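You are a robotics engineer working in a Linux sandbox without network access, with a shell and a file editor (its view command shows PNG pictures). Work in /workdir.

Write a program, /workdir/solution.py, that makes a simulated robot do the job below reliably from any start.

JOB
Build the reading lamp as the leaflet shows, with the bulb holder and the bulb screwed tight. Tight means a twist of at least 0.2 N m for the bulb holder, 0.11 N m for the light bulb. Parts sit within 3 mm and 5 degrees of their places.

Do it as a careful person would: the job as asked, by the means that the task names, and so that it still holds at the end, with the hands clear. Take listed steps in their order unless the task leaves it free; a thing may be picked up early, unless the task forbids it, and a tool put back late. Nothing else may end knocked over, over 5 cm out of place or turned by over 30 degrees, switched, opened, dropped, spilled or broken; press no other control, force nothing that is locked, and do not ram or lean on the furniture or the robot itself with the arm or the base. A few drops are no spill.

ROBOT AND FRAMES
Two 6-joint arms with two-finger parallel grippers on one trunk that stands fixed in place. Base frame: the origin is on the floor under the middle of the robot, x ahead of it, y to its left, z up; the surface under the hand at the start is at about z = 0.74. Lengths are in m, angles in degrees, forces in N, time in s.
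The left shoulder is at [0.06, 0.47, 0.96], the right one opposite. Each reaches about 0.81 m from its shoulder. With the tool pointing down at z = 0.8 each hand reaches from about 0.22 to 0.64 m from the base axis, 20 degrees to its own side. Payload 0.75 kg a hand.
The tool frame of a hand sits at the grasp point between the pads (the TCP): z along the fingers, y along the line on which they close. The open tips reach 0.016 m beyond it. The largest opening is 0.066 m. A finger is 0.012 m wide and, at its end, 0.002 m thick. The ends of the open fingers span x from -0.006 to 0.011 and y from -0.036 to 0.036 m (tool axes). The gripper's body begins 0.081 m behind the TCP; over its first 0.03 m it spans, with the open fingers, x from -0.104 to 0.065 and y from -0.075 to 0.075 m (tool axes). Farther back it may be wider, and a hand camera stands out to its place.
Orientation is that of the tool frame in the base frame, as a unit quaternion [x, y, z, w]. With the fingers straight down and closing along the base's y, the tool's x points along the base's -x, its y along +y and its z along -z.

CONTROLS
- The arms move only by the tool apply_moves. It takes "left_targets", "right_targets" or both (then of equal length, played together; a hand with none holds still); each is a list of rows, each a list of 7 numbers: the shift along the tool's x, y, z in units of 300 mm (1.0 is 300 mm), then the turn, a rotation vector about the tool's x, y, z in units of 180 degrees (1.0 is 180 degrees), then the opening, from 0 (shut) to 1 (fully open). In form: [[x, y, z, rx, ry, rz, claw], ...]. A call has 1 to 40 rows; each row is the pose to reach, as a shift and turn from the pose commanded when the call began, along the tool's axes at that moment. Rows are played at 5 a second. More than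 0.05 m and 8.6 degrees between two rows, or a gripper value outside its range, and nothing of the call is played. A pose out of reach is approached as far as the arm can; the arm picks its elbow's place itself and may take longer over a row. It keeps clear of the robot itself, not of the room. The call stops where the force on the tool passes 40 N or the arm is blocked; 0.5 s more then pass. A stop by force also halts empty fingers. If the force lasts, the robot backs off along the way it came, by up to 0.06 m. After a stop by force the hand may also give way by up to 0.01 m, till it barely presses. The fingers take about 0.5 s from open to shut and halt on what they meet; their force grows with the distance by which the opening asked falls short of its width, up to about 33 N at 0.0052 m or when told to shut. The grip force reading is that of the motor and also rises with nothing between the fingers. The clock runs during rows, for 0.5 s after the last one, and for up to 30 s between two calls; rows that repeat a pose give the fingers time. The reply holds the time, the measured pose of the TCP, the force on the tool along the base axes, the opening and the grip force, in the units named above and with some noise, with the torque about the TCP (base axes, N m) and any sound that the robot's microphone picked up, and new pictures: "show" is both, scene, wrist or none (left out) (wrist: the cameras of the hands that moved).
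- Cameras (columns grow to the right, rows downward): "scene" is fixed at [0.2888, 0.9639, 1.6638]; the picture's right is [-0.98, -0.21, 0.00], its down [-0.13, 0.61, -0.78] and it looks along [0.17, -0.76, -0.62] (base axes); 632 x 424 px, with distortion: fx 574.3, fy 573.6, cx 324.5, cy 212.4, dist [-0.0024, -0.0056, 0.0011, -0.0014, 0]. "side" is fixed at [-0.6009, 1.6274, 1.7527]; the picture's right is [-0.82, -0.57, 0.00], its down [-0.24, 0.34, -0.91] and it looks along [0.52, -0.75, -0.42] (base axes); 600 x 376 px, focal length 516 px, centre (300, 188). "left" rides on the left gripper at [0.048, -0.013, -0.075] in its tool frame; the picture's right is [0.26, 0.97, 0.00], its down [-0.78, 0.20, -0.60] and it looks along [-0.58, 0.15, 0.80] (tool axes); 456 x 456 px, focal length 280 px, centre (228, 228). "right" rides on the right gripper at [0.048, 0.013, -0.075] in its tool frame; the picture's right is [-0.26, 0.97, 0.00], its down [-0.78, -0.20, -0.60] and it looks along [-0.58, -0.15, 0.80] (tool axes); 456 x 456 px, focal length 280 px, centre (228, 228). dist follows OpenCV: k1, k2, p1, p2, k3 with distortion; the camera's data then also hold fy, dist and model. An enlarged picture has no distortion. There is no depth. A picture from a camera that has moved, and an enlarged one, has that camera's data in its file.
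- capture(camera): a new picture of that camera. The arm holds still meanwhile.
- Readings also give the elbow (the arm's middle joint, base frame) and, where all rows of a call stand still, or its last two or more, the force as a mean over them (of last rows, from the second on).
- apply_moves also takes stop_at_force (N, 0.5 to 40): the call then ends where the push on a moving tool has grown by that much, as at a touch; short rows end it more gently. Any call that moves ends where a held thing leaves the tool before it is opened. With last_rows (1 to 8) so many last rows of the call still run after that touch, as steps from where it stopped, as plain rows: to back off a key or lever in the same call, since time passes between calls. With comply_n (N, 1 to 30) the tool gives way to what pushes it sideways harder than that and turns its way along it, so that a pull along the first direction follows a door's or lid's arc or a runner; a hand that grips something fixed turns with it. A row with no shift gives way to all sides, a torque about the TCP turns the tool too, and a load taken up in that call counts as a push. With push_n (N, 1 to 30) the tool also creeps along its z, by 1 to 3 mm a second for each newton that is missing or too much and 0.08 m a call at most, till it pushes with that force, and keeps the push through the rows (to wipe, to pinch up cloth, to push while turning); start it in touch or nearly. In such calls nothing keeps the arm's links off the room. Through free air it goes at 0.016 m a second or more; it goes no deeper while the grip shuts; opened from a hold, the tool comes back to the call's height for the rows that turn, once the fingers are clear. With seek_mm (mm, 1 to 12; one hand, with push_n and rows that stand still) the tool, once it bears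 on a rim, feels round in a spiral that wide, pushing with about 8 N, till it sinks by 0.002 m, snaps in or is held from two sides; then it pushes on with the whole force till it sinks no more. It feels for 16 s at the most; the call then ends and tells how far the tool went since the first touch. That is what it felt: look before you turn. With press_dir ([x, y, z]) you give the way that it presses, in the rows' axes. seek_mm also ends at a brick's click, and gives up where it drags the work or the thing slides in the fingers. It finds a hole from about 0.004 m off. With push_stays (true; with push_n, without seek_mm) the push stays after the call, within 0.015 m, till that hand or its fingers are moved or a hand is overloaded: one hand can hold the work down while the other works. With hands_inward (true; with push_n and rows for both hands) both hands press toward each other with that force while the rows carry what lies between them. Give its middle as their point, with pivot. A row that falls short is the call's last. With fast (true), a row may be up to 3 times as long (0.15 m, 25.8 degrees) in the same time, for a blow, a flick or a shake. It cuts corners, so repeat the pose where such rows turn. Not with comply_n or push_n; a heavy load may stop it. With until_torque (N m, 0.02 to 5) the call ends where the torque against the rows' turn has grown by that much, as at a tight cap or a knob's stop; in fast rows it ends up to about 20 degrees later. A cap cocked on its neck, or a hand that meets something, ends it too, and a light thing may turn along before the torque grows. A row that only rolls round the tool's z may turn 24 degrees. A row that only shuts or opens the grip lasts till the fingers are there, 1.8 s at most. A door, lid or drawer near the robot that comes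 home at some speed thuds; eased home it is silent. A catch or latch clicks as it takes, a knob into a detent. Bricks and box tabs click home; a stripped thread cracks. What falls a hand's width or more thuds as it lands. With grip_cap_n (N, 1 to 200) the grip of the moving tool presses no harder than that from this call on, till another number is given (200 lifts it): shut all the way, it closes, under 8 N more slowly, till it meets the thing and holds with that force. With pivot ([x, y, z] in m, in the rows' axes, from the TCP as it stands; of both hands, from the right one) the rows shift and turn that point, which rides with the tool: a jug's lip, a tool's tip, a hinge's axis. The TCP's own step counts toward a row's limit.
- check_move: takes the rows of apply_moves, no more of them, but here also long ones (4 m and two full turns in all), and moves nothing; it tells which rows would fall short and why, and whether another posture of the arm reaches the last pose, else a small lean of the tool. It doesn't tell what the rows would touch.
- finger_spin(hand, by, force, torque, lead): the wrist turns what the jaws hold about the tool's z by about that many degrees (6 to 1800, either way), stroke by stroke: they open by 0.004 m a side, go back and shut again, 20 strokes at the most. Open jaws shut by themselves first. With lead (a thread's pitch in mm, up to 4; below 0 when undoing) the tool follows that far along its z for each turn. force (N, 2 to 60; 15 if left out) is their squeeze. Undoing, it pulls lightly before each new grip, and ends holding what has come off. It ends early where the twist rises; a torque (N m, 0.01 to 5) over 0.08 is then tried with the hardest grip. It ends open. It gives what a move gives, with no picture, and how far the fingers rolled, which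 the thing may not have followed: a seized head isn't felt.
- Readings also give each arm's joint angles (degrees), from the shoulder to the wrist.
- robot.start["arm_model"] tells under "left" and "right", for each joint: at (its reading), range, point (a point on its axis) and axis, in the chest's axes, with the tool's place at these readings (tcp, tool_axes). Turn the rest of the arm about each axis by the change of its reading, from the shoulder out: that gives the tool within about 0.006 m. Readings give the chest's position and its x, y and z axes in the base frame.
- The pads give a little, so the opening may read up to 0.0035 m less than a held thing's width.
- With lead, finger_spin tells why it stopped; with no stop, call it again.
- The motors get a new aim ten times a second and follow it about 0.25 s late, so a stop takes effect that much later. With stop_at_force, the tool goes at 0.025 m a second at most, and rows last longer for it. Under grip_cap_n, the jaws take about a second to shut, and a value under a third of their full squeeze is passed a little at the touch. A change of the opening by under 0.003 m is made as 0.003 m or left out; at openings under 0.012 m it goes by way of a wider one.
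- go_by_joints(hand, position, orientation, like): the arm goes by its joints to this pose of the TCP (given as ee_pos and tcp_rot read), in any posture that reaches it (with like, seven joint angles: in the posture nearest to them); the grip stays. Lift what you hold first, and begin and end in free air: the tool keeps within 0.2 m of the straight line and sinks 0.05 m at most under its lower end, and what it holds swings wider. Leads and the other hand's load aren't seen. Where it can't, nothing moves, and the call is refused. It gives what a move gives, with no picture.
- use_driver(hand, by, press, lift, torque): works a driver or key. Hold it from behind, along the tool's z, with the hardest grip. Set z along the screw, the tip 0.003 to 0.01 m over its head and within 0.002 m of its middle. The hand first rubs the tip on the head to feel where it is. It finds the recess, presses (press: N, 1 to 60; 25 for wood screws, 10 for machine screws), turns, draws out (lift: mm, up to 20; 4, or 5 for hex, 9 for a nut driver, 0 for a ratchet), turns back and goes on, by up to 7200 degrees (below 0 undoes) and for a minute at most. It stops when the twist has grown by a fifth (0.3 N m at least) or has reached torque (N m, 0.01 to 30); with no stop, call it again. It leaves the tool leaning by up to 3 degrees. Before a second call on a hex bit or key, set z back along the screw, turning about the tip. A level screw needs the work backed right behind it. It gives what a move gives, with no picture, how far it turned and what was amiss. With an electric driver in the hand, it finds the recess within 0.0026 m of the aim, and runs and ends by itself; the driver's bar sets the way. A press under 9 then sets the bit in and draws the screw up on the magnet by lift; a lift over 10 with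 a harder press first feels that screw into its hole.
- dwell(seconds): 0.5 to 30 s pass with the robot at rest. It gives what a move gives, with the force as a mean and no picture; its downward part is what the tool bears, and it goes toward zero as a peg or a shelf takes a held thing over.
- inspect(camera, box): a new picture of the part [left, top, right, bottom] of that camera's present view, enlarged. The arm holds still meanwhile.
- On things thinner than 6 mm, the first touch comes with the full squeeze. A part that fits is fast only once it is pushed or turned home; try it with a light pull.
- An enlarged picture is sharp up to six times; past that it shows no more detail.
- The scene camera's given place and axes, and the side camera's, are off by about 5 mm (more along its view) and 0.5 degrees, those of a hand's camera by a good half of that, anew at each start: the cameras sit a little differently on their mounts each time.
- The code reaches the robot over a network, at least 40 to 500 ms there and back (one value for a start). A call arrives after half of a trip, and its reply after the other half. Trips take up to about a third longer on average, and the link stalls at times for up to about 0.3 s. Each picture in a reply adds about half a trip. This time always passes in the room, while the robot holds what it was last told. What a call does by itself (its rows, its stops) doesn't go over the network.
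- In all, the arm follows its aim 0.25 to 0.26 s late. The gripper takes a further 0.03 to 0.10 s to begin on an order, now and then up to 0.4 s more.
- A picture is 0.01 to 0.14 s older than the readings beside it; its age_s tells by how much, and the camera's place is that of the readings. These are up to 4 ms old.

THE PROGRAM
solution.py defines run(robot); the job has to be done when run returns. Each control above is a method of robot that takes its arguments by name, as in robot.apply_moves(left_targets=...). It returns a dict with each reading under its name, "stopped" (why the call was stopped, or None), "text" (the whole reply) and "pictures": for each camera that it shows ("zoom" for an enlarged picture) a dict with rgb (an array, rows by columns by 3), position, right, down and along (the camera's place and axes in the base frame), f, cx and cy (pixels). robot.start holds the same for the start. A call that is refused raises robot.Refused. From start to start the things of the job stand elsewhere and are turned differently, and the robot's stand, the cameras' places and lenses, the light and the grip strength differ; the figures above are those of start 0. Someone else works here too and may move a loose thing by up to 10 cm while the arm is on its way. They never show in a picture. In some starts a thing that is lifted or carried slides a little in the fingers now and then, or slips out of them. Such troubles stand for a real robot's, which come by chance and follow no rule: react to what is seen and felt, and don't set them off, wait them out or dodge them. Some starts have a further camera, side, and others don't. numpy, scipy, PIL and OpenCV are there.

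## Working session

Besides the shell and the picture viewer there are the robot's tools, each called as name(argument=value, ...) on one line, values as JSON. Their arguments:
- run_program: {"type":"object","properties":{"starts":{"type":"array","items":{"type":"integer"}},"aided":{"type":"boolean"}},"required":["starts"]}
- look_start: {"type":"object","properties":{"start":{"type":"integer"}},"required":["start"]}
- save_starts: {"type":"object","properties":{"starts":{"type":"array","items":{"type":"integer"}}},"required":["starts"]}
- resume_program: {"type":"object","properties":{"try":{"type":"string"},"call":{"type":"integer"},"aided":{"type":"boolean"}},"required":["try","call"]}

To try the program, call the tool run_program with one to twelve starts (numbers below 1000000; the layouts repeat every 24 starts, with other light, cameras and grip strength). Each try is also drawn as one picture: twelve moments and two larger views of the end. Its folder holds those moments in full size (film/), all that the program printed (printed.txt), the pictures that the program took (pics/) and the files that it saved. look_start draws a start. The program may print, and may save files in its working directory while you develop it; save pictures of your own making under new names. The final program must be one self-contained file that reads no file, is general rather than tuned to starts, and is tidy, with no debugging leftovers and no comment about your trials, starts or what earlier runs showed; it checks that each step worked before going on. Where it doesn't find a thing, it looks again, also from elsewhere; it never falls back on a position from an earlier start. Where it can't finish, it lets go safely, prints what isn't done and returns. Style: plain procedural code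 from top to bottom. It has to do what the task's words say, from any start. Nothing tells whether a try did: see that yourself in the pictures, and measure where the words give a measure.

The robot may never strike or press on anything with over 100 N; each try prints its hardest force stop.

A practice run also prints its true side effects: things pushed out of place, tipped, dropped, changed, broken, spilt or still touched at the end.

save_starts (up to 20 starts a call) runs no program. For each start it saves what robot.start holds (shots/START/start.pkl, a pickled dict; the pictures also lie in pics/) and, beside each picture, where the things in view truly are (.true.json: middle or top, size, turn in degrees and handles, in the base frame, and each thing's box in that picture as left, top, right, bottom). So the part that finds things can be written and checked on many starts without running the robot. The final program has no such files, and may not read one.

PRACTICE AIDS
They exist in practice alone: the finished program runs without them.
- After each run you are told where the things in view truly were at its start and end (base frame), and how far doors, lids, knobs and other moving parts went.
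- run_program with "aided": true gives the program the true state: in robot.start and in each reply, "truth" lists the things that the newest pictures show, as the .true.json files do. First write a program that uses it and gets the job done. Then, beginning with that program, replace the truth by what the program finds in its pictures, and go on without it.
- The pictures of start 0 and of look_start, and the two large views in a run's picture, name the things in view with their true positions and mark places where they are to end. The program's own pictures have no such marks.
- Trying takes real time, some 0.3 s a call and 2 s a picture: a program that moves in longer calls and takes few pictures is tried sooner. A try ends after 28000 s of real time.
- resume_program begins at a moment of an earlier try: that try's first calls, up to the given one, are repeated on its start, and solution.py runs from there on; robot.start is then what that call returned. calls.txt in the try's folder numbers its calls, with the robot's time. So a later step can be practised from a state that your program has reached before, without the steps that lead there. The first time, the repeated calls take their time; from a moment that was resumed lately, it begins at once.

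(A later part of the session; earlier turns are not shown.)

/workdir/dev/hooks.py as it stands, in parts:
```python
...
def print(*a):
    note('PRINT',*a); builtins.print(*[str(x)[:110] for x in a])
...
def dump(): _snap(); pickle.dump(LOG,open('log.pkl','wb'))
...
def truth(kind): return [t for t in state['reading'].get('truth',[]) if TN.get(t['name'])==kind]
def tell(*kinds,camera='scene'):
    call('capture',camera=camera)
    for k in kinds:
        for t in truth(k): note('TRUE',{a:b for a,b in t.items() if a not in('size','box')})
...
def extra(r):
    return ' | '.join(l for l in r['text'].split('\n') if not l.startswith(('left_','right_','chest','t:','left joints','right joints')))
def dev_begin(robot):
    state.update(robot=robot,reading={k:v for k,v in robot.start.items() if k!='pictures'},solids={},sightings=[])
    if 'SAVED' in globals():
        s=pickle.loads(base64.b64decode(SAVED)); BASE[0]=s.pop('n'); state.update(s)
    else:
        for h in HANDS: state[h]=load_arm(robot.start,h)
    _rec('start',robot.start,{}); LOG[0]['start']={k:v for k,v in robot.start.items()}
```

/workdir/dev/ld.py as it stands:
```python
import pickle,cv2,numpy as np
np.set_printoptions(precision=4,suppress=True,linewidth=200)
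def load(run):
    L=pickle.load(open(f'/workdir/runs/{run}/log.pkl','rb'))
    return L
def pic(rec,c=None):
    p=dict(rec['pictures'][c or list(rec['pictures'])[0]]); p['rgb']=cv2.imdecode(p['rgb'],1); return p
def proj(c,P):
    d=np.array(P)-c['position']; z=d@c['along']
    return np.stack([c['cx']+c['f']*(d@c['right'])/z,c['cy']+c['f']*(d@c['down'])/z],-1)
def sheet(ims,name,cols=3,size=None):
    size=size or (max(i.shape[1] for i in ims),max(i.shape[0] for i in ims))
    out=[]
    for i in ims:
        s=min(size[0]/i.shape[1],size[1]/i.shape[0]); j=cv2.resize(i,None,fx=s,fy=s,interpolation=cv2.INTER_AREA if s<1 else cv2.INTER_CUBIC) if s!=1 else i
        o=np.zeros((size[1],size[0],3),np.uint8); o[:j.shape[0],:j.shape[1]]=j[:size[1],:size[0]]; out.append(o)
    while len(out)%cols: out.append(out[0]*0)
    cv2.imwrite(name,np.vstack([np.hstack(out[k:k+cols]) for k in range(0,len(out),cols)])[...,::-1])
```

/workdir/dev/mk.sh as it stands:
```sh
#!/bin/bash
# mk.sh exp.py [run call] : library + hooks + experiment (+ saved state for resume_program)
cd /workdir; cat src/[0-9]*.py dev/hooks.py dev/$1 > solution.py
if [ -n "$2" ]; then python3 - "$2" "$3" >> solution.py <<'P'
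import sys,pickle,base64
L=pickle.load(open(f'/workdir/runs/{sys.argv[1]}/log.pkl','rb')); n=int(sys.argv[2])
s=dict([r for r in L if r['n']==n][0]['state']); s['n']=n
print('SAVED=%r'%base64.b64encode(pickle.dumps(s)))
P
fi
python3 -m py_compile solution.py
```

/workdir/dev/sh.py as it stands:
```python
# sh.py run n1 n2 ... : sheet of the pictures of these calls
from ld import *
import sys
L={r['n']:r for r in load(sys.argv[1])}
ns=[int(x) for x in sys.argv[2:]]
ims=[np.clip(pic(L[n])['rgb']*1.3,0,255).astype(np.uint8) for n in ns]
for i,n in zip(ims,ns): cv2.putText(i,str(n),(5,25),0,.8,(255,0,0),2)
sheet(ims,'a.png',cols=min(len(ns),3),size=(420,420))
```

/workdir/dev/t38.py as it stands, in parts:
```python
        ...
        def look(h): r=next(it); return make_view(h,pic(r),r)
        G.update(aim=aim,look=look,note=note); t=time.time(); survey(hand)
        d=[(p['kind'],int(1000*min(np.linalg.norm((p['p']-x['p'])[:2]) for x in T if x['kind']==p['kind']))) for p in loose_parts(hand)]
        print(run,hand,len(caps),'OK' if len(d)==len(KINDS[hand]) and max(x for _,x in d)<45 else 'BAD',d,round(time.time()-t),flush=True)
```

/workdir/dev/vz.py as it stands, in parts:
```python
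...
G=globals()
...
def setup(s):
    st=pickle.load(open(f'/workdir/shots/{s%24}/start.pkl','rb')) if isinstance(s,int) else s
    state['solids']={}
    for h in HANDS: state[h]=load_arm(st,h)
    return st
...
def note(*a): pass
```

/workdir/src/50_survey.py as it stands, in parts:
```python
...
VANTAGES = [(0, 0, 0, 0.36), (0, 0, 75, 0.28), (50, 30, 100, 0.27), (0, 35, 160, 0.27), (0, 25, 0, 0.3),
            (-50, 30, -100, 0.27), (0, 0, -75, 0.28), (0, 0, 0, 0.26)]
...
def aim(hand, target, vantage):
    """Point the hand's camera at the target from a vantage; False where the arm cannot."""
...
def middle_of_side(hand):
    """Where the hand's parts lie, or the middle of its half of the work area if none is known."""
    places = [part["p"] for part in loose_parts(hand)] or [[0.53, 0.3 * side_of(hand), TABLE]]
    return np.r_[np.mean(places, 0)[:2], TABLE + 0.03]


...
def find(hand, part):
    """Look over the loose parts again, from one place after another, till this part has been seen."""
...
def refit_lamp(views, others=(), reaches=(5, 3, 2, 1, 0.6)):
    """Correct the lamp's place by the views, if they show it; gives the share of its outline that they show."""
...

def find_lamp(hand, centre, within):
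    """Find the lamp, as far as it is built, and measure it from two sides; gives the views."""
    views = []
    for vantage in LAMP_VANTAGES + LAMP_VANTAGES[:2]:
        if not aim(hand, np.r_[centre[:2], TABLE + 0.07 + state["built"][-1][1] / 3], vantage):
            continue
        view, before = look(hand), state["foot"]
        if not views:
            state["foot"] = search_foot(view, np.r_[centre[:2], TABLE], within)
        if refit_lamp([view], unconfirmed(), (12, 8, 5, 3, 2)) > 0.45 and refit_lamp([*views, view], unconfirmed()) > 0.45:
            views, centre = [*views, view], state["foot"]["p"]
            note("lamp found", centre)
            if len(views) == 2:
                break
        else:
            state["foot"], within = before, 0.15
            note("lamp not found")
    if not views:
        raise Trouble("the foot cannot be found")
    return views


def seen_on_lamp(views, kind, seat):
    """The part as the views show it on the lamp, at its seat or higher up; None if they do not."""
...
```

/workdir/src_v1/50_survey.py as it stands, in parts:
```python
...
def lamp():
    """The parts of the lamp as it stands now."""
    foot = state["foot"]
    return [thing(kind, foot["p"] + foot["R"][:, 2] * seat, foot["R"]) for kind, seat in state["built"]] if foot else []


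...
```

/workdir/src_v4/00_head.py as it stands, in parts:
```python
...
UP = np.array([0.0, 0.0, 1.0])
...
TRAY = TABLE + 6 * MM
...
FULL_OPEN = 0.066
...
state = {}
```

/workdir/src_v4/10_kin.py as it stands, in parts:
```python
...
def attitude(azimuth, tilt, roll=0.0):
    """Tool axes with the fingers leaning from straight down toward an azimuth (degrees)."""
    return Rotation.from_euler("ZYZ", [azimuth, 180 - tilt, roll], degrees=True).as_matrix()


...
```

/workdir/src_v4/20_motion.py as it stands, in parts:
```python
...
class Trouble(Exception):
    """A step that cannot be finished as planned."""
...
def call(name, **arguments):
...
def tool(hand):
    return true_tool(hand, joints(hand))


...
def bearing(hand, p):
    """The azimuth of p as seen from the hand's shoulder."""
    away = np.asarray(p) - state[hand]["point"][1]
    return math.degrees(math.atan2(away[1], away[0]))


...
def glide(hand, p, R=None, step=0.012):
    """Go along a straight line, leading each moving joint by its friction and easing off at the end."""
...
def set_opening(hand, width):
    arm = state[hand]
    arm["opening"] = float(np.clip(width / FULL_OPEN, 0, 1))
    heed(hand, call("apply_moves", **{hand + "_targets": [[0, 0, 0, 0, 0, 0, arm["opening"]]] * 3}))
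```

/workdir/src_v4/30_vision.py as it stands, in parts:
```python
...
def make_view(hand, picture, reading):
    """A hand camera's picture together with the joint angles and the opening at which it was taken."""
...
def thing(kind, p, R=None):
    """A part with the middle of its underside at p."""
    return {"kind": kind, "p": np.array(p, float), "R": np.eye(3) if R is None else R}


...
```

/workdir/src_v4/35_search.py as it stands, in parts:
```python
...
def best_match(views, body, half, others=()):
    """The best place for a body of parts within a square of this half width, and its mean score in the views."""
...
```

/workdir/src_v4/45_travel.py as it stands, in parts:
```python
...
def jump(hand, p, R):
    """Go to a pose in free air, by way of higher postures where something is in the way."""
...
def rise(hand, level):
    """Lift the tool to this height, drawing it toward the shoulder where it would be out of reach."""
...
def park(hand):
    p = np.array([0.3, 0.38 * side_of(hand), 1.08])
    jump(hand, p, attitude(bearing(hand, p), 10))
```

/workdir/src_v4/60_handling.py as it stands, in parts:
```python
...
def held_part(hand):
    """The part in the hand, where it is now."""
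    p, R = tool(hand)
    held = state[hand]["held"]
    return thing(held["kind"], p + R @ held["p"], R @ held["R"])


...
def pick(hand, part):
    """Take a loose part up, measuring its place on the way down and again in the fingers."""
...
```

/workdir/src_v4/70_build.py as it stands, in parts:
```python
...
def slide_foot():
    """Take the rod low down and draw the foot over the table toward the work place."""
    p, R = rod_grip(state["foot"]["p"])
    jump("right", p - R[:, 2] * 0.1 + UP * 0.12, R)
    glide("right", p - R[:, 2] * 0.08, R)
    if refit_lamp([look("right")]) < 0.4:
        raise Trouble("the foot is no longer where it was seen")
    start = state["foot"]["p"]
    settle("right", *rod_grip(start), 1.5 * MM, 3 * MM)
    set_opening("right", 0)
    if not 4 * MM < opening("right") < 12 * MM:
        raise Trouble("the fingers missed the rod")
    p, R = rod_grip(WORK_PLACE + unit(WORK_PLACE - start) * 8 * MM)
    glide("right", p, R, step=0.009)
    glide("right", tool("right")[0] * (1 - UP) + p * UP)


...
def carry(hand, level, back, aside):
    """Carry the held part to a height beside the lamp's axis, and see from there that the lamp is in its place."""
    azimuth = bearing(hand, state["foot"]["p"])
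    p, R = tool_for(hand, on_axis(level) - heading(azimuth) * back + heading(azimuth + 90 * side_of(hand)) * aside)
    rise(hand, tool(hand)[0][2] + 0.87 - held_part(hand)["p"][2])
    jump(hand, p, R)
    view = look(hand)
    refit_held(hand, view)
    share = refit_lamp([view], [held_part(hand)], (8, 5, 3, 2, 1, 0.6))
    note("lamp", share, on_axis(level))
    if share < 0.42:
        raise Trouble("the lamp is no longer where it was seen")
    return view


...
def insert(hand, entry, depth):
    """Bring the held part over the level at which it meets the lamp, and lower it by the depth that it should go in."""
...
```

View /workdir/dev/a.png

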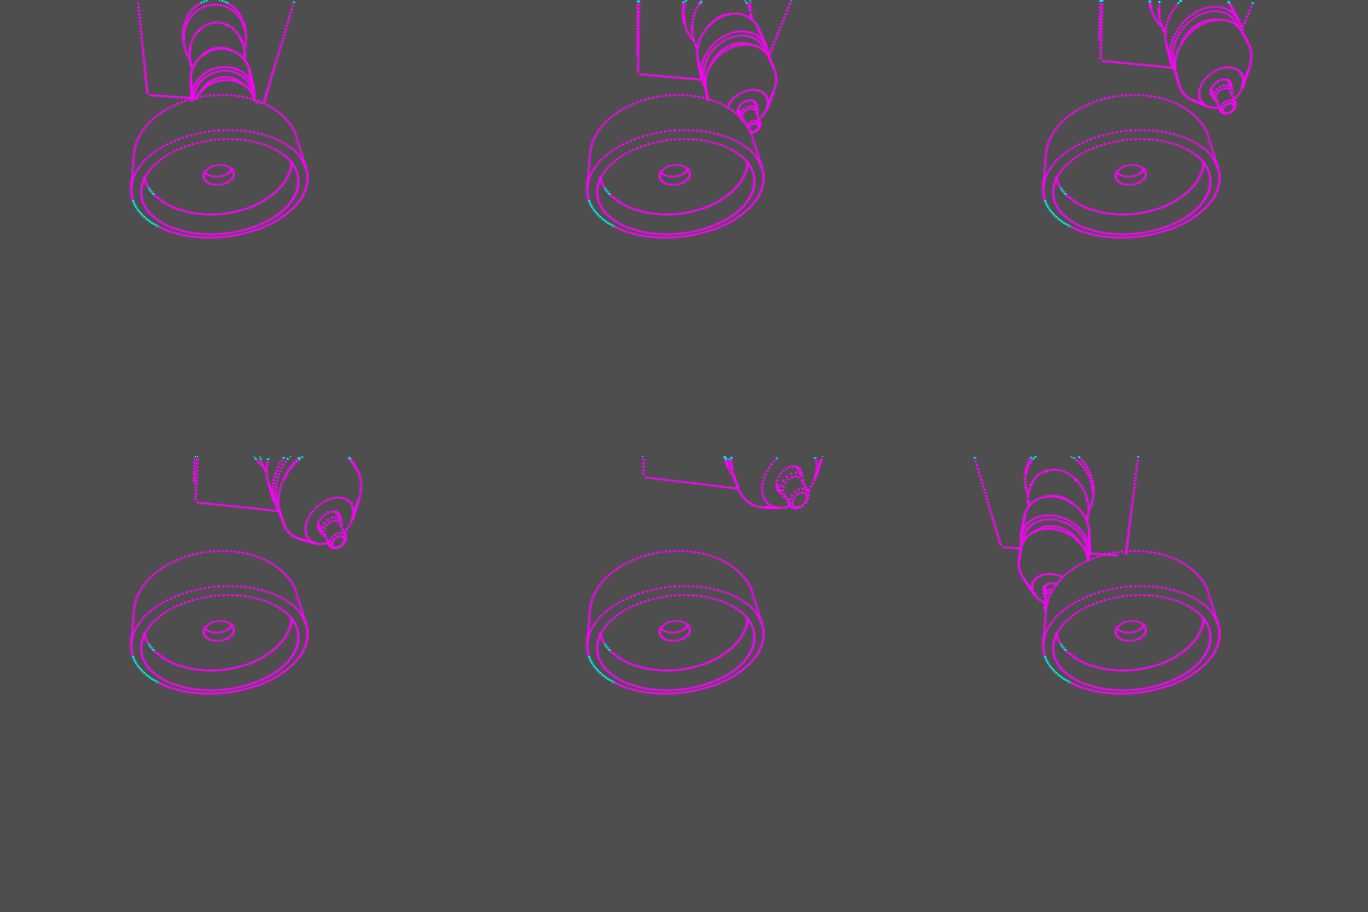

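```bash
cd /workdir; python3 - <<'E'
p='src/50_survey.py'; s=open(p).read()
s=s.replace('''def find_lamp(hand, centre, within):''','''def spot_lamp(view, others=()):
    """Correct the lamp's place by one view, starting from where it was seen and from the best match close by."""
    fits = []
    for foot in (state["foot"], best_match([view], lamp(), 0.016, others)[1][0]):
        before, state["foot"] = state["foot"], foot
        fits.append((refit_lamp([view], others, (8, 5, 3, 2, 1, 0.6)), state["foot"]))
        state["foot"] = before
    share, foot = max(fits, key=lambda fit: fit[0])
    note("lamp", [fit[0] for fit in fits], foot["p"] - before["p"])
    if share < 0.42:
        raise Trouble("the lamp is no longer where it was seen")
    state["foot"] = foot


def find_lamp(hand, centre, within):''')
open(p,'w').write(s)
p='src/70_build.py'; s=open(p).read()
old=s[s.index('    share = refit_lamp([view], [held_part(hand)], (8, 5, 3, 2, 1, 0.6))'):s.index('    return view\n\n\ndef sight_over')]
s=s.replace(old,'    spot_lamp(view, [held_part(hand)])\n')
s=s.replace('''    if refit_lamp([look("right")]) < 0.4:
        raise Trouble("the foot is no longer where it was seen")
''','''    spot_lamp(look("right"))
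''')
open(p,'w').write(s)
E
cd dev; cat > t40.py <<'E'
# spot_lamp on all logged carry views
from vz import *
import re
for run in sys.argv[1:]:
    L={r['n']:r for r in load(run)}; state['solids']={}
    ns=[int(m.group(1)) for m in re.finditer(r'#(\d+) lamp [\d.]+ \[[^\]]*\]\n',open(f'../runs/{run}/notes.txt').read())]
    out=[]
    def nt(*a):
        if a[0]=='lamp': out.append('%.2f/%.2f(%d)'%(*a[1],np.linalg.norm(a[2])*1000))
    G['note']=nt
    first=[r['n'] for r in L.values() if r['tag']=='capture' and r['args']['camera']=='right' and L[r['n']-1]['tag']=='apply_moves' and len(r['state']['built'])==2]
    for n in first+ns:
        r=L[n]; h=r['args']['camera']; state.update(r['state']); state['foot']=L[n-1]['state']['foot']; state['reading']=r
        try: spot_lamp(make_view(h,pic(r),r),[held_part(h)] if state[h]['held'] else [])
        except Trouble: out[-1]+='!'
    print(run,*out,flush=True)
E
cat o1.txt o2.txt | grep -c OK; grep BAD o1.txt o2.txt; tail -2 o2.txt;  OMP_NUM_THREADS=1 timeout 570 python3 t40.py $(cd ../runs; ls -d 032_*) 029_start0
```

```text
23
                           ~~~^^^^^^^^^^^^^^^^^^^^^^^^^^^^^^^^^^^^^^^^^^^^^^^^^^^^^^^^^^^^^^^^^^^^^^^^
ValueError: min() iterable argument is empty
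032_start14 0.80/0.84(2) 0.95/0.95(4) 0.93/0.93(2) 0.82/0.82(3) 0.81/0.81(0) 0.68/0.68(1) 0.78/0.78(0) 0.78/0.78(1) 0.65/0.66(1) 0.70/0.70(0) 0.69/0.69(1) 0.72/0.00(3)
032_start15 0.90/0.90(1) 0.94/0.94(2) 0.88/0.88(0) 0.76/0.76(0) 0.74/0.74(0) 0.81/0.10(4) 0.67/0.67(1) 0.70/0.70(0) 0.70/0.70(2) 0.64/0.64(0) 0.69/0.69(0) 0.70/0.70(1) 0.74/0.00(1)
032_start16 0.11/0.18(13)! 0.82/0.82(5) 0.94/0.93(3) 0.91/0.91(0) 0.76/0.76(1) 0.78/0.78(1) 0.61/0.60(2) 0.67/0.67(0) 0.78/0.78(3) 0.68/0.68(1) 0.72/0.72(0) 0.72/0.72(0) 0.66/0.00(1)
032_start17 0.84/0.84(2) 0.90/0.90(2) 0.89/0.88(2) 0.78/0.78(0) 0.83/0.83(1) 0.62/0.62(0) 0.67/0.67(0) 0.56/0.57(1) 0.62/0.62(1) 0.66/0.66(0) 0.69/0.69(0) 0.67/0.00(2)
032_start18 0.84/0.84(1) 0.95/0.95(2) 0.95/0.95(0) 0.81/0.81(1) 0.81/0.81(0) 0.72/0.72(0) 0.78/0.78(1) 0.78/0.77(2) 0.66/0.66(1) 0.62/0.62(0) 0.71/0.73(0) 0.61/0.00(3)
032_start19 0.85/0.85(1) 0.95/0.95(4)
032_start20 0.91/0.91(1) 0.94/0.24(1) 0.93/0.92(0) 0.81/0.81(0) 0.80/0.80(1) 0.67/0.67(0) 0.68/0.68(0) 0.70/0.71(2) 0.68/0.68(0) 0.71/0.71(0) 0.71/0.71(1) 0.67/0.00(3)
032_start21 0.89/0.89(2) 0.95/0.24(3) 0.96/0.20(0) 0.82/0.83(0) 0.82/0.82(0) 0.72/0.72(1) 0.70/0.70(0) 0.69/0.70(2) 0.62/0.62(2) 0.63/0.63(0) 0.69/0.69(1) 0.69/0.15(5)
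032_start22 0.90/0.90(1) 0.95/0.23(2) 0.92/0.92(1) 0.80/0.80(0) 0.83/0.83(0) 0.72/0.72(0) 0.75/0.75(0) 0.79/0.79(1) 0.64/0.64(1) 0.69/0.69(0) 0.68/0.68(0) 0.67/0.11(0)
032_start23 0.90/0.90(0) 0.95/0.95(1) 0.93/0.93(0) 0.80/0.80(0) 0.83/0.83(1) 0.65/0.65(0) 0.72/0.72(0) 0.76/0.75(3) 0.64/0.64(1) 0.70/0.70(0) 0.76/0.76(0) 0.78/0.00(1)
032_start3 0.89/0.89(1) 0.95/0.19(3) 0.94/0.94(0) 0.81/0.81(0) 0.81/0.81(0) 0.71/0.71(1) 0.67/0.67(0) 0.75/0.76(2) 0.66/0.66(0) 0.72/0.72(0) 0.73/0.73(0) 0.63/0.00(0)
032_start8 0.88/0.88(4) 0.94/0.94(4) 0.90/0.90(1) 0.77/0.77(0) 0.82/0.82(1) 0.67/0.67(0) 0.66/0.66(1) 0.30/0.84(10) 0.29/0.77(10) 0.28/0.81(10) 0.29/0.81(10) 0.32/0.78(10) 0.30/0.78(10) 0.47/0.84(10) 0.60/0.60(1) 0.71/0.71(0) 0.74/0.74(1) 0.62/0.05(0)
029_start0 0.83/0.82(1) 0.92/0.92(2) 0.90/0.90(4) 0.80/0.80(0) 0.82/0.82(0) 0.63/0.63(0) 0.74/0.74(0) 0.34/0.65(6) 0.43/0.66(5) 0.63/0.63(1)
```

```bash
cd /workdir/dev; sed -i "s#    T=truths(json.load.*#    T=[t for f in glob.glob(f'/workdir/shots/{s%24}/pics/*.true.json') for t in truths(json.load(open(f))['things'])]#; s#int(1000\*min(np.linalg.norm((p\['p'\]-x\['p'\])\[:2\]) for x in T if x\['kind'\]==p\['kind'\]))#int(1000*min([np.linalg.norm((p['p']-x['p'])[:2]) for x in T if x['kind']==p['kind']] or [-.001]))#" t38.py; grep -h OK o1.txt o2.txt | cut -c1-20 | tr '\n' ' '
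(OMP_NUM_THREADS=1 nohup python3 t38.py 032_start20 032_start21 032_start22 032_start23 032_start3 032_start8 029_start4 029_start5 029_start6 029_start7 029_start9 029_start2 > o1.txt 2>&1 &)
cd ..; grep -B6 -A4 "not in the fingers\|not seen in the fingers\|left the" runs/029_*/notes.txt runs/032_*/notes.txt | cut -c1-220 | head -80
```

```text
032_start14 left 7 O 032_start14 right 8  032_start15 left 7 O 032_start15 right 8  032_start16 left 8 O 032_start16 right 8  032_start17 left 7 O 032_start17 right 8  032_start18 left 8 O 032_start18 right 8  032_start19 left 8 O 032_start19 right 8  032_start20 left 8 O 032_start20 right 8  029_start0 left 8 OK 029_start0 right 8 O 029_start10 left 7 O 029_start10 right 8  029_start11 left 7 O 029_start11 right 8  029_start12 left 8 O 029_start12 right 8  029_start13 left 8 O 029_start13 right 8  029_start2 left 7 OK runs/029_start0/notes.txt-  #57 lamp search 0.5965 [ 0.2913 -0.0847  0.74  ]
runs/029_start0/notes.txt-  #62 lamp search 0.6258 [ 0.3013 -0.0838  0.74  ]
runs/029_start0/notes.txt-  #64 ===== collar
runs/029_start0/notes.txt-  #68 refit collar 0.8482 0.9403 [0.5428 0.1808 0.7455] [-0.      0.0001 -0.0005]
runs/029_start0/notes.txt-  #70 refit collar 0.7528 0.6361 [0.5424 0.181  0.7461] [-0.0004  0.0002  0.0006]
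runs/029_start0/notes.txt-  #77 held collar 0.782 [ 0.0005  0.0006 -0.0002] tilt [ 0.1248 -0.274 ] 0.0504
runs/029_start0/notes.txt:  #78 [stopped] apply_moves stopped in row 10 (left hand): the held thing left the tool; the commanded pose is now the measured one
runs/029_start0/notes.txt:  #78 PRINT Looking again, as the left arm stopped in row 10 (left hand): the held thing left the tool; the commanded pose is now the measured one.
runs/029_start0/notes.txt-  #78 MISHAP collar held 0.0 [0.539  0.1838 0.8909] t 175.2
runs/029_start0/notes.txt-  #82 TRUE {'name': 'brass collar', 'centre': [0.54, 0.195, 0.752], 'yaw': -9.0, 'tilt': 0, 'foot_top_z': [0.746, 0.758]}
runs/029_start0/notes.txt-  #82 TRUE {'name': 'lamp foot', 'centre': [0.298, -0.083, 0.823], 'yaw': -94.0, 'tilt': 0, 'foot_top_z': [0.74, 0.907]}
runs/029_start0/notes.txt-  #84 lamp search 0.6471 [ 0.2925 -0.0876  0.74  ]
--
runs/029_start4/notes.txt-  #186 in 0.0172 0.013
runs/029_start4/notes.txt-  #187 down 0.001 0.0001
runs/029_start4/notes.txt-  #191 on lamp drum 0.7156 [0.0002 0.0003 0.001 ] [-0.5577  0.8763]
runs/029_start4/notes.txt-  #191 ===== ring
runs/029_start4/notes.txt-  #195 refit ring 0.7979 0.9028 [0.582  0.2965 0.7455] [ 0.0005  0.0004 -0.0005]
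runs/029_start4/notes.txt-  #197 refit ring 0.7671 0.8487 [0.5825 0.2964 0.7447] [ 0.0004 -0.0001 -0.0008]
runs/029_start4/notes.txt:  #205 [stopped] apply_moves stopped in row 6 (left hand): the held thing left the tool; the commanded pose is now the measured one
runs/029_start4/notes.txt:  #205 PRINT Looking again, as the left arm stopped in row 6 (left hand): the held thing left the tool; the commanded pose is now the measured one.
runs/029_start4/notes.txt-  #205 MISHAP ring held 0.0 [0.5806 0.2974 0.7967] t 397.4
runs/029_start4/notes.txt-  #209 TRUE {'name': 'brass ring', 'centre': [0.285, -0.083, 0.823], 'yaw': -41.0, 'tilt': 0, 'foot_top_z': [0.818, 0.828]}
runs/029_start4/notes.txt-  #209 TRUE {'name': 'brass ring', 'centre': [0.576, 0.299, 0.751], 'yaw': -4.0, 'tilt': 0, 'foot_top_z': [0.746, 0.756]}
runs/029_start4/notes.txt-  #209 TRUE {'name': 'lamp foot', 'centre': [0.284, -0.083, 0.823], 'yaw': -82.0, 'tilt': 0, 'foot_top_z': [0.74, 0.907]}
--
runs/029_start7/notes.txt-  #699 lamp search 0.3502 [ 0.3154 -0.1142  0.74  ]
runs/029_start7/notes.txt-  #699 on lamp bulb 0.8203 [-0.0001  0.      0.0006] [-0.0021  0.0247]
runs/029_start7/notes.txt-  #699 ===== sleeve
runs/029_start7/notes.txt-  #703 refit sleeve 0.6582 0.6081 [ 0.5364 -0.35    0.7469] [-0.0005  0.      0.0009]
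runs/029_start7/notes.txt-  #705 refit sleeve 0.5167 0.6061 [ 0.5364 -0.35    0.7469] [-0.     -0.0001 -0.    ]
runs/029_start7/notes.txt-  #713 held sleeve 0.6591 [0.0015 0.0008 0.0004] tilt [-0.4593 -0.0406] 0.048
runs/029_start7/notes.txt:  #714 [stopped] apply_moves stopped in row 6 (right hand): the held thing left the tool; the commanded pose is now the measured one
runs/029_start7/notes.txt:  #714 PRINT Looking again, as the right arm stopped in row 6 (right hand): the held thing left the tool; the commanded pose is now the measured one.
runs/029_start7/notes.txt-  #714 MISHAP sleeve held 0.0 [ 0.537  -0.3502  0.9132] t 1699.5
runs/029_start7/notes.txt-  #718 TRUE {'name': 'opal sleeve', 'centre': [0.53, -0.349, 0.794], 'yaw': 2.0, 'tilt': 0, 'foot_top_z': [0.746, 0.842]}
runs/029_start7/notes.txt-  #718 TRUE {'name': 'lamp foot', 'centre': [0.312, -0.111, 0.823], 'yaw': -94.0, 'tilt': 0, 'foot_top_z': [0.74, 0.907]}
runs/029_start7/notes.txt-  #720 lamp search 0.2403 [ 0.3169 -0.1115  0.74  ]
--
runs/032_start14/notes.txt-  #147 in 0.0158 0.013
runs/032_start14/notes.txt-  #148 down 0.001 0.0005
runs/032_start14/notes.txt-  #152 on lamp ring 0.7634 [-0.0004  0.0004 -0.0005] [-0.2619  0.2605]
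runs/032_start14/notes.txt-  #152 ===== drum
runs/032_start14/notes.txt-  #156 refit drum 0.6221 0.7777 [0.6681 0.1925 0.7458] [ 0.0006 -0.001  -0.0002]
runs/032_start14/notes.txt-  #158 refit drum 0.516 0.7173 [0.6684 0.1924 0.7455] [ 0.0002 -0.     -0.0004]
runs/032_start14/notes.txt:  #167 PRINT Looking again, as the drum is not in the fingers.
runs/032_start14/notes.txt-  #167 MISHAP drum held 0.0 [0.667  0.1931 0.7695] t 318.5
runs/032_start14/notes.txt-  #171 TRUE {'name': 'marble drum', 'centre': [0.624, 0.215, 0.759], 'yaw': 5.0, 'tilt': 0, 'foot_top_z': [0.746, 0.771]}
runs/032_start14/notes.txt-  #171 TRUE {'name': 'lamp foot', 'centre': [0.285, -0.086, 0.823], 'yaw': -97.0, 'tilt': 0, 'foot_top_z': [0.74, 0.907]}
runs/032_start14/notes.txt-  #173 found drum [0.667  0.1931 0.746 ] [0.6206 0.2247 0.746 ]
--
runs/032_start23/notes.txt-  #281 in 0.0154 0.013
runs/032_start23/notes.txt-  #282 down 0.001 -0.0001
runs/032_start23/notes.txt-  #286 on lamp dish 0.5827 [-0.0005 -0.0001  0.0004] [-0.4645 -0.5019]
runs/032_start23/notes.txt-  #286 ===== holder
runs/032_start23/notes.txt-  #290 refit holder 0.2422 0.7789 [ 0.5299 -0.4195  0.7482] [-0.0007 -0.0002  0.0022]
runs/032_start23/notes.txt-  #292 refit holder 0.4956 0.7625 [ 0.5297 -0.4195  0.7489] [-0.0002 -0.      0.0007]
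runs/032_start23/notes.txt:  #298 PRINT Looking again, as the holder is not in the fingers.
runs/032_start23/notes.txt-  #298 MISHAP holder held 0.0 [ 0.5312 -0.4198  0.7826] t 614.1
runs/032_start23/notes.txt-  #302 TRUE {'name': 'bulb holder', 'centre': [0.481, -0.335, 0.763], 'yaw': 7.0, 'tilt': 0, 'foot_top_z': [0.746, 0.78]}
runs/032_start23/notes.txt-  #302 TRUE {'name': 'lamp foot', 'centre': [0.304, -0.091, 0.823], 'yaw': -71.0, 'tilt': 0, 'foot_top_z': [0.74, 0.907]}
runs/032_start23/notes.txt-  #304 found holder [ 0.5312 -0.4198  0.746 ] [ 0.4794 -0.3413  0.746 ]
```

```bash
cd /workdir
grep -m1 "===== collar" runs/032_start17/notes.txt; cat dev/o1.txt | grep -c OK; grep BAD dev/o1.txt
cat > dev/e27.py <<'E'
def run(robot):
    try:
        dev_begin(robot)
        for hand,kinds in (('right',['bulb','holder','sleeve']),('left',['ball','cone','drum'])):
            for kind in kinds:
                part=next(p for p in state['loose'] if p['kind']==kind)
                find(hand,part); pick(hand,part)
                glide(hand,tool(hand)[0]+UP*0.07)
                state[hand]['held']=None
                set_opening(hand,FULL_OPEN); r=call('dwell',seconds=2); note(extra(r)); tell(kind)
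                t=truth(kind)
                if t: state['loose'].append(thing(kind,[*t[0]['centre'][:2],TRAY]))
                rise(hand,0.98)
            aim(hand,middle_of_side(hand),VANTAGES[0]); look(hand)
            park(hand)
    except Exception: traceback.print_exc()
    finally: dump()
E
dev/mk.sh e27.py 032_start17 $(grep -m1 "===== collar" runs/032_start17/notes.txt | sed 's/ *#\([0-9]*\).*/\1/'); python3 - <<'E'
import sys; sys.path.insert(0,'/workdir/dev')
from vz import *
st=setup(17); print(np.degrees(state['left']['range']))
E
```

```text
  #58 ===== collar
2
[[-175.  175.]
 [-104.   70.]
 [   2.  178.]
 [-175.  175.]
 [-105.  126.]
 [-175.  175.]]
```

resume_program(try="032_start17", call=58, aided=true)

```text
start 17: the program ran to its end; ended at 312 s after 110 calls; force stops 0; side effects: none; picture: runs/033_start17/film.png
truly, at the start (base frame, m): lamp foot middle [0.549, -0.069, 0.823], turned -56.0 degrees; brass collar middle [0.57, 0.198, 0.752], turned 0.0 degrees; cherry ball middle [0.67, 0.287, 0.764], turned 0.0 degrees; brass ring middle [0.47, 0.198, 0.751], turned 0.0 degrees; marble drum middle [0.67, 0.197, 0.758], turned 0.0 degrees; brass ring middle [0.57, 0.288, 0.751], turned 0.0 degrees; cherry cone middle [0.47, 0.288, 0.76], turned 0.0 degrees; brass dish middle [0.451, -0.315, 0.753], turned 3.0 degrees; opal sleeve middle [0.531, -0.31, 0.794], turned 3.0 degrees; lamp shade middle [0.647, -0.353, 0.775], turned 3.0 degrees; bulb holder middle [0.532, -0.41, 0.763], turned 3.0 degrees; light bulb middle [0.467, -0.414, 0.779], turned 3.0 degrees; grey bead tray middle [0.57, 0.243, 0.747], turned -90.0 degrees; grey shade tray middle [0.569, -0.358, 0.752], turned -87.0 degrees
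truly, at the end (base frame, m): lamp foot middle [0.294, -0.089, 0.823], turned -33.0 degrees; brass collar middle [0.57, 0.198, 0.752], turned 0.0 degrees; cherry ball middle [0.668, 0.286, 0.764], turned 0.0 degrees; brass ring middle [0.47, 0.198, 0.751], turned 0.0 degrees; marble drum middle [0.67, 0.197, 0.759], turned 2.0 degrees; brass ring middle [0.57, 0.288, 0.751], turned 0.0 degrees; cherry cone middle [0.469, 0.287, 0.76], turned 0.0 degrees; brass dish middle [0.451, -0.315, 0.753], turned 3.0 degrees; opal sleeve middle [0.529, -0.316, 0.794], turned 4.0 degrees; lamp shade middle [0.647, -0.353, 0.775], turned 3.0 degrees; bulb holder middle [0.535, -0.41, 0.763], turned 3.0 degrees; light bulb middle [0.467, -0.414, 0.779], turned 4.0 degrees; grey bead tray middle [0.57, 0.243, 0.747], turned -90.0 degrees; lamp leaflet middle [0.896, -0.117, 0.873], turned -98.0 degrees; spindle middle [0.495, 0.54, 0.796], turned 0.0 degrees; grey shade tray middle [0.569, -0.358, 0.752], turned -87.0 degrees
Traceback (most recent call last):
  File "solution.py", line 1557, in run
    find(hand,part); pick(hand,part)
                     ~~~~^^^^^^^^^^^
  File "solution.py", line 1094, in pick
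    glide(hand, tool(hand)[0] + UP * 0.03)
    ~~~~~^^^^^^^^^^^^^^^^^^^^^^^^^^^^^^^^^
  File "solution.py", line 267, in glide
    play(hand, commands + commands[-1:] * 2 + [path[-1] + sag])
    ~~~~^^^^^^^^^^^^^^^^^^^^^^^^^^^^^^^^^^^^^^^^^^^^^^^^^^^^^^^
  File "solution.py", line 242, in play
    heed(hand, reply)
    ~~~~^^^^^^^^^^^^^
  File "solution.py", line 230, in heed
    raise Trouble(f"the {hand} arm {reply['stopped'] or 'fell short'}")
<run_path>.Trouble: the left arm stopped in row 8 (left hand): the held thing left the tool; the commanded pose is now the measured one
```

```bash
cd /workdir; cat > dev/e27.py <<'E'
def run(robot):
    try:
        dev_begin(robot)
        for hand,kinds in (('right',['bulb','holder','sleeve']),('left',['ball','cone'])):
            for kind in kinds:
                part=next(p for p in state['loose'] if p['kind']==kind)
                find(hand,part); pick(hand,part)
                p,R=tool(hand)
                if kind=='bulb': glide(hand,p+UP*0.07+[-0.006,0.002,0])
                else:
                    glide(hand,p+UP*0.05)
                    to={'holder':[0.42,-0.17],'sleeve':[0.52,-0.14],'ball':part['p'][:2]+[-0.05,0],'cone':part['p'][:2]+[0.03,0]}[kind]
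                    to=np.r_[to,p[2]+0.05]
                    if hand=='right': R=attitude(bearing(hand,to),62); 
                    else: R=attitude(bearing(hand,to),-22 if kind=='cone' else 80)
                    if kind=='ball': to[2]+=0.02
                    if kind=='cone': to=np.array([0.42,0.1,0.82]); R=attitude(bearing(hand,to)+20,95); to[2]=0.85
                    rise(hand,0.95); jump(hand,to+UP*0.06,R); glide(hand,to)
                state[hand]['held']=None
                set_opening(hand,FULL_OPEN); r=call('dwell',seconds=3); note(extra(r)); tell(kind)
                t=truth(kind)
                if t: state['loose'].append(thing(kind,[*t[0]['centre'][:2],TRAY]))
                rise(hand,0.98)
            aim(hand,middle_of_side(hand),VANTAGES[0]); look(hand)
            park(hand)
    except Exception: traceback.print_exc()
    finally: dump()
E
dev/mk.sh e27.py 032_start17 58; cat dev/o1.txt | grep -c OK; grep BAD dev/o1.txt
```

```text
12
```

resume_program(try="032_start17", call=58, aided=true)

```text
start 17: the program ran to its end; ended at 193 s after 36 calls; force stops 0; side effects: lamp holder is still touched; picture: runs/034_start17/film.png
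truly, at the start (base frame, m): lamp foot middle [0.549, -0.069, 0.823], turned -56.0 degrees; brass collar middle [0.57, 0.198, 0.752], turned 0.0 degrees; cherry ball middle [0.67, 0.287, 0.764], turned 0.0 degrees; brass ring middle [0.47, 0.198, 0.751], turned 0.0 degrees; marble drum middle [0.67, 0.197, 0.758], turned 0.0 degrees; brass ring middle [0.57, 0.288, 0.751], turned 0.0 degrees; cherry cone middle [0.47, 0.288, 0.76], turned 0.0 degrees; brass dish middle [0.451, -0.315, 0.753], turned 3.0 degrees; opal sleeve middle [0.531, -0.31, 0.794], turned 3.0 degrees; lamp shade middle [0.647, -0.353, 0.775], turned 3.0 degrees; bulb holder middle [0.532, -0.41, 0.763], turned 3.0 degrees; light bulb middle [0.467, -0.414, 0.779], turned 3.0 degrees; grey bead tray middle [0.57, 0.243, 0.747], turned -90.0 degrees; grey shade tray middle [0.569, -0.358, 0.752], turned -87.0 degrees
truly, at the end (base frame, m): lamp foot middle [0.294, -0.089, 0.823], turned -33.0 degrees; brass collar middle [0.57, 0.198, 0.752], turned 0.0 degrees; cherry ball middle [0.67, 0.287, 0.764], turned 0.0 degrees; brass ring middle [0.47, 0.198, 0.751], turned 0.0 degrees; marble drum middle [0.67, 0.197, 0.758], turned 0.0 degrees; brass ring middle [0.57, 0.288, 0.751], turned 0.0 degrees; cherry cone middle [0.47, 0.288, 0.76], turned 0.0 degrees; brass dish middle [0.451, -0.315, 0.753], turned 3.0 degrees; opal sleeve middle [0.531, -0.31, 0.794], turned 3.0 degrees; lamp shade middle [0.647, -0.353, 0.775], turned 3.0 degrees; bulb holder middle [0.491, -0.415, 1.096], turned 4.0 degrees; light bulb middle [0.509, -0.422, 0.765], turned -160.0 degrees; grey shade tray middle [0.569, -0.358, 0.752], turned -87.0 degrees
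Traceback (most recent call last):
  File "solution.py", line 1568, in run
    rise(hand,0.95); jump(hand,to+UP*0.06,R); glide(hand,to)
                     ~~~~^^^^^^^^^^^^^^^^^^^
  File "solution.py", line 836, in jump
    swing_to(hand, q)
    ~~~~~~~~^^^^^^^^^
  File "solution.py", line 248, in swing_to
    reply = call("go_by_joints", hand=hand, position=p.tolist(), orientation=Rotation.from_matrix(R).as_quat().tolist(),
  File "solution.py", line 1530, in call
    r=_call(name,**a); _rec(name,r,a)
  File "solution.py", line 164, in call
    raise Trouble(f"the robot refused a move ({refusal})") from None
<run_path>.Trouble: the robot refused a move (it found no way there; nothing moved)
```

```bash
cd /workdir; cat runs/034_start17/notes.txt | cut -c1-200; cd dev; python3 - <<'E'
from ld import *
L=load('034_start17')
for r in L[-22:]: print(r['n'],r['tag'],r['right_ee_pos'],r['right_joint angles'],r['args'].get('camera',''),np.round(r['args'].get('like',[])))
E
python3 sh.py 034_start17 62 64 76 78 80 82 2>&1 | tail -1
```

```text
  #62 refit bulb 0.6559 0.9578 [ 0.4644 -0.4129  0.7506] [ 0.0002 -0.0001  0.0006]
  #64 refit bulb 0.8647 0.7474 [ 0.4646 -0.413   0.7495] [ 0.0001 -0.0001 -0.0012]
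  #72 held bulb 0.6955 [-0.0003 -0.0003  0.001 ] tilt [-0.4921  0.0166] 0.0304
  #75 
  #76 TRUE {'name': 'light bulb', 'centre': [0.506, -0.426, 0.765], 'yaw': 156.0, 'tilt': 105, 'foot_top_z': [0.742, 0.789]}
  #81 refit holder 0.4164 0.7073 [ 0.5304 -0.4087  0.7465] [0.0012 0.0003 0.0005]
  #83 refit holder 0.5206 0.5185 [ 0.5308 -0.4086  0.7443] [ 0.0004  0.0001 -0.0022]
  #90 held holder 0.6395 [-0.0014 -0.0001  0.0021] tilt [-0.2599  0.3603] 0.025
72 inspect [0.4686, -0.4137, 0.8286] [7.9, 23.3, 0.0, 104.4, 0.0, 51.8, 4.8] right []
73 apply_moves [0.4631, -0.4123, 0.8996] [8.2, 15.3, 0.0, 101.3, -0.1, 62.7, 5.1]  []
74 apply_moves [0.4631, -0.4123, 0.8997] [8.2, 15.3, 0.0, 101.3, -0.1, 62.7, 5.1]  []
75 dwell [0.463, -0.4124, 0.8998] [8.2, 15.2, 0.0, 101.4, -0.1, 62.7, 5.1]  []
76 capture [0.463, -0.4124, 0.8998] [8.2, 15.2, 0.0, 101.4, -0.1, 62.7, 5.1] scene []
77 apply_moves [0.4631, -0.4125, 0.9793] [8.2, 10.3, 0.0, 92.3, -0.1, 76.8, 5.1]  []
78 go_by_joints [0.4672, -0.4026, 1.0321] [9.5, 10.2, 0.0, 82.2, -0.1, 87.2, 7.0]  [10. 10.  0. 81. -0. 88.  7.]
79 capture [0.4672, -0.4026, 1.0321] [9.5, 10.2, 0.0, 82.2, -0.1, 87.2, 7.0] right []
80 go_by_joints [0.5311, -0.408, 0.907] [7.5, 26.7, 0.0, 81.7, -0.1, 70.9, -14.7]  [  7.  28.   0.  81.  -0.  70. -15.]
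81 inspect [0.5311, -0.408, 0.907] [7.5, 26.7, 0.0, 81.7, -0.1, 70.9, -14.7] right []
82 apply_moves [0.5336, -0.4082, 0.8137] [7.5, 35.2, 0.0, 86.5, -0.1, 58.0, -14.7]  []
83 inspect [0.5336, -0.4082, 0.8137] [7.5, 35.2, 0.0, 86.5, -0.1, 58.0, -14.7] right []
84 apply_moves [0.5345, -0.4083, 0.8141] [7.5, 35.2, 0.0, 86.4, -0.1, 58.0, -14.7]  []
85 apply_moves [0.5342, -0.4083, 0.799] [7.5, 36.7, 0.0, 86.9, -0.1, 56.0, -14.7]  []
86 apply_moves [0.5341, -0.4084, 0.776] [7.5, 39.3, 0.0, 87.2, -0.1, 53.2, -14.7]  []
87 apply_moves [0.5349, -0.408, 0.7764] [7.5, 39.3, 0.0, 87.2, -0.1, 53.1, -14.7]  []
88 apply_moves [0.5352, -0.408, 0.7766] [7.5, 39.3, 0.0, 87.1, -0.1, 53.1, -14.7]  []
89 apply_moves [0.5357, -0.4082, 0.8067] [7.5, 35.9, 0.0, 86.6, -0.1, 56.8, -14.7]  []
90 inspect [0.5357, -0.4082, 0.8067] [7.5, 35.9, 0.0, 86.6, -0.1, 56.8, -14.7] right []
91 apply_moves [0.5366, -0.4081, 0.8585] [7.5, 31.2, 0.0, 84.0, -0.1, 64.0, -14.7]  []
92 apply_moves [0.5373, -0.4079, 0.9496] [7.5, 25.5, 0.0, 75.2, -0.1, 78.2, -14.7]  []
93 go_by_joints [0.4933, -0.4135, 1.1088] [7.5, 17.7, 0.0, 56.6, -0.1, 105.7, -14.7]  [  7.  17.   0.  56.  -0. 106. -15.]
IndexError: list index out of range
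```

```bash
cd /workdir/dev; python3 sh.py 034_start17 62 72 79 81 83 90
```

```text
(no output)
```

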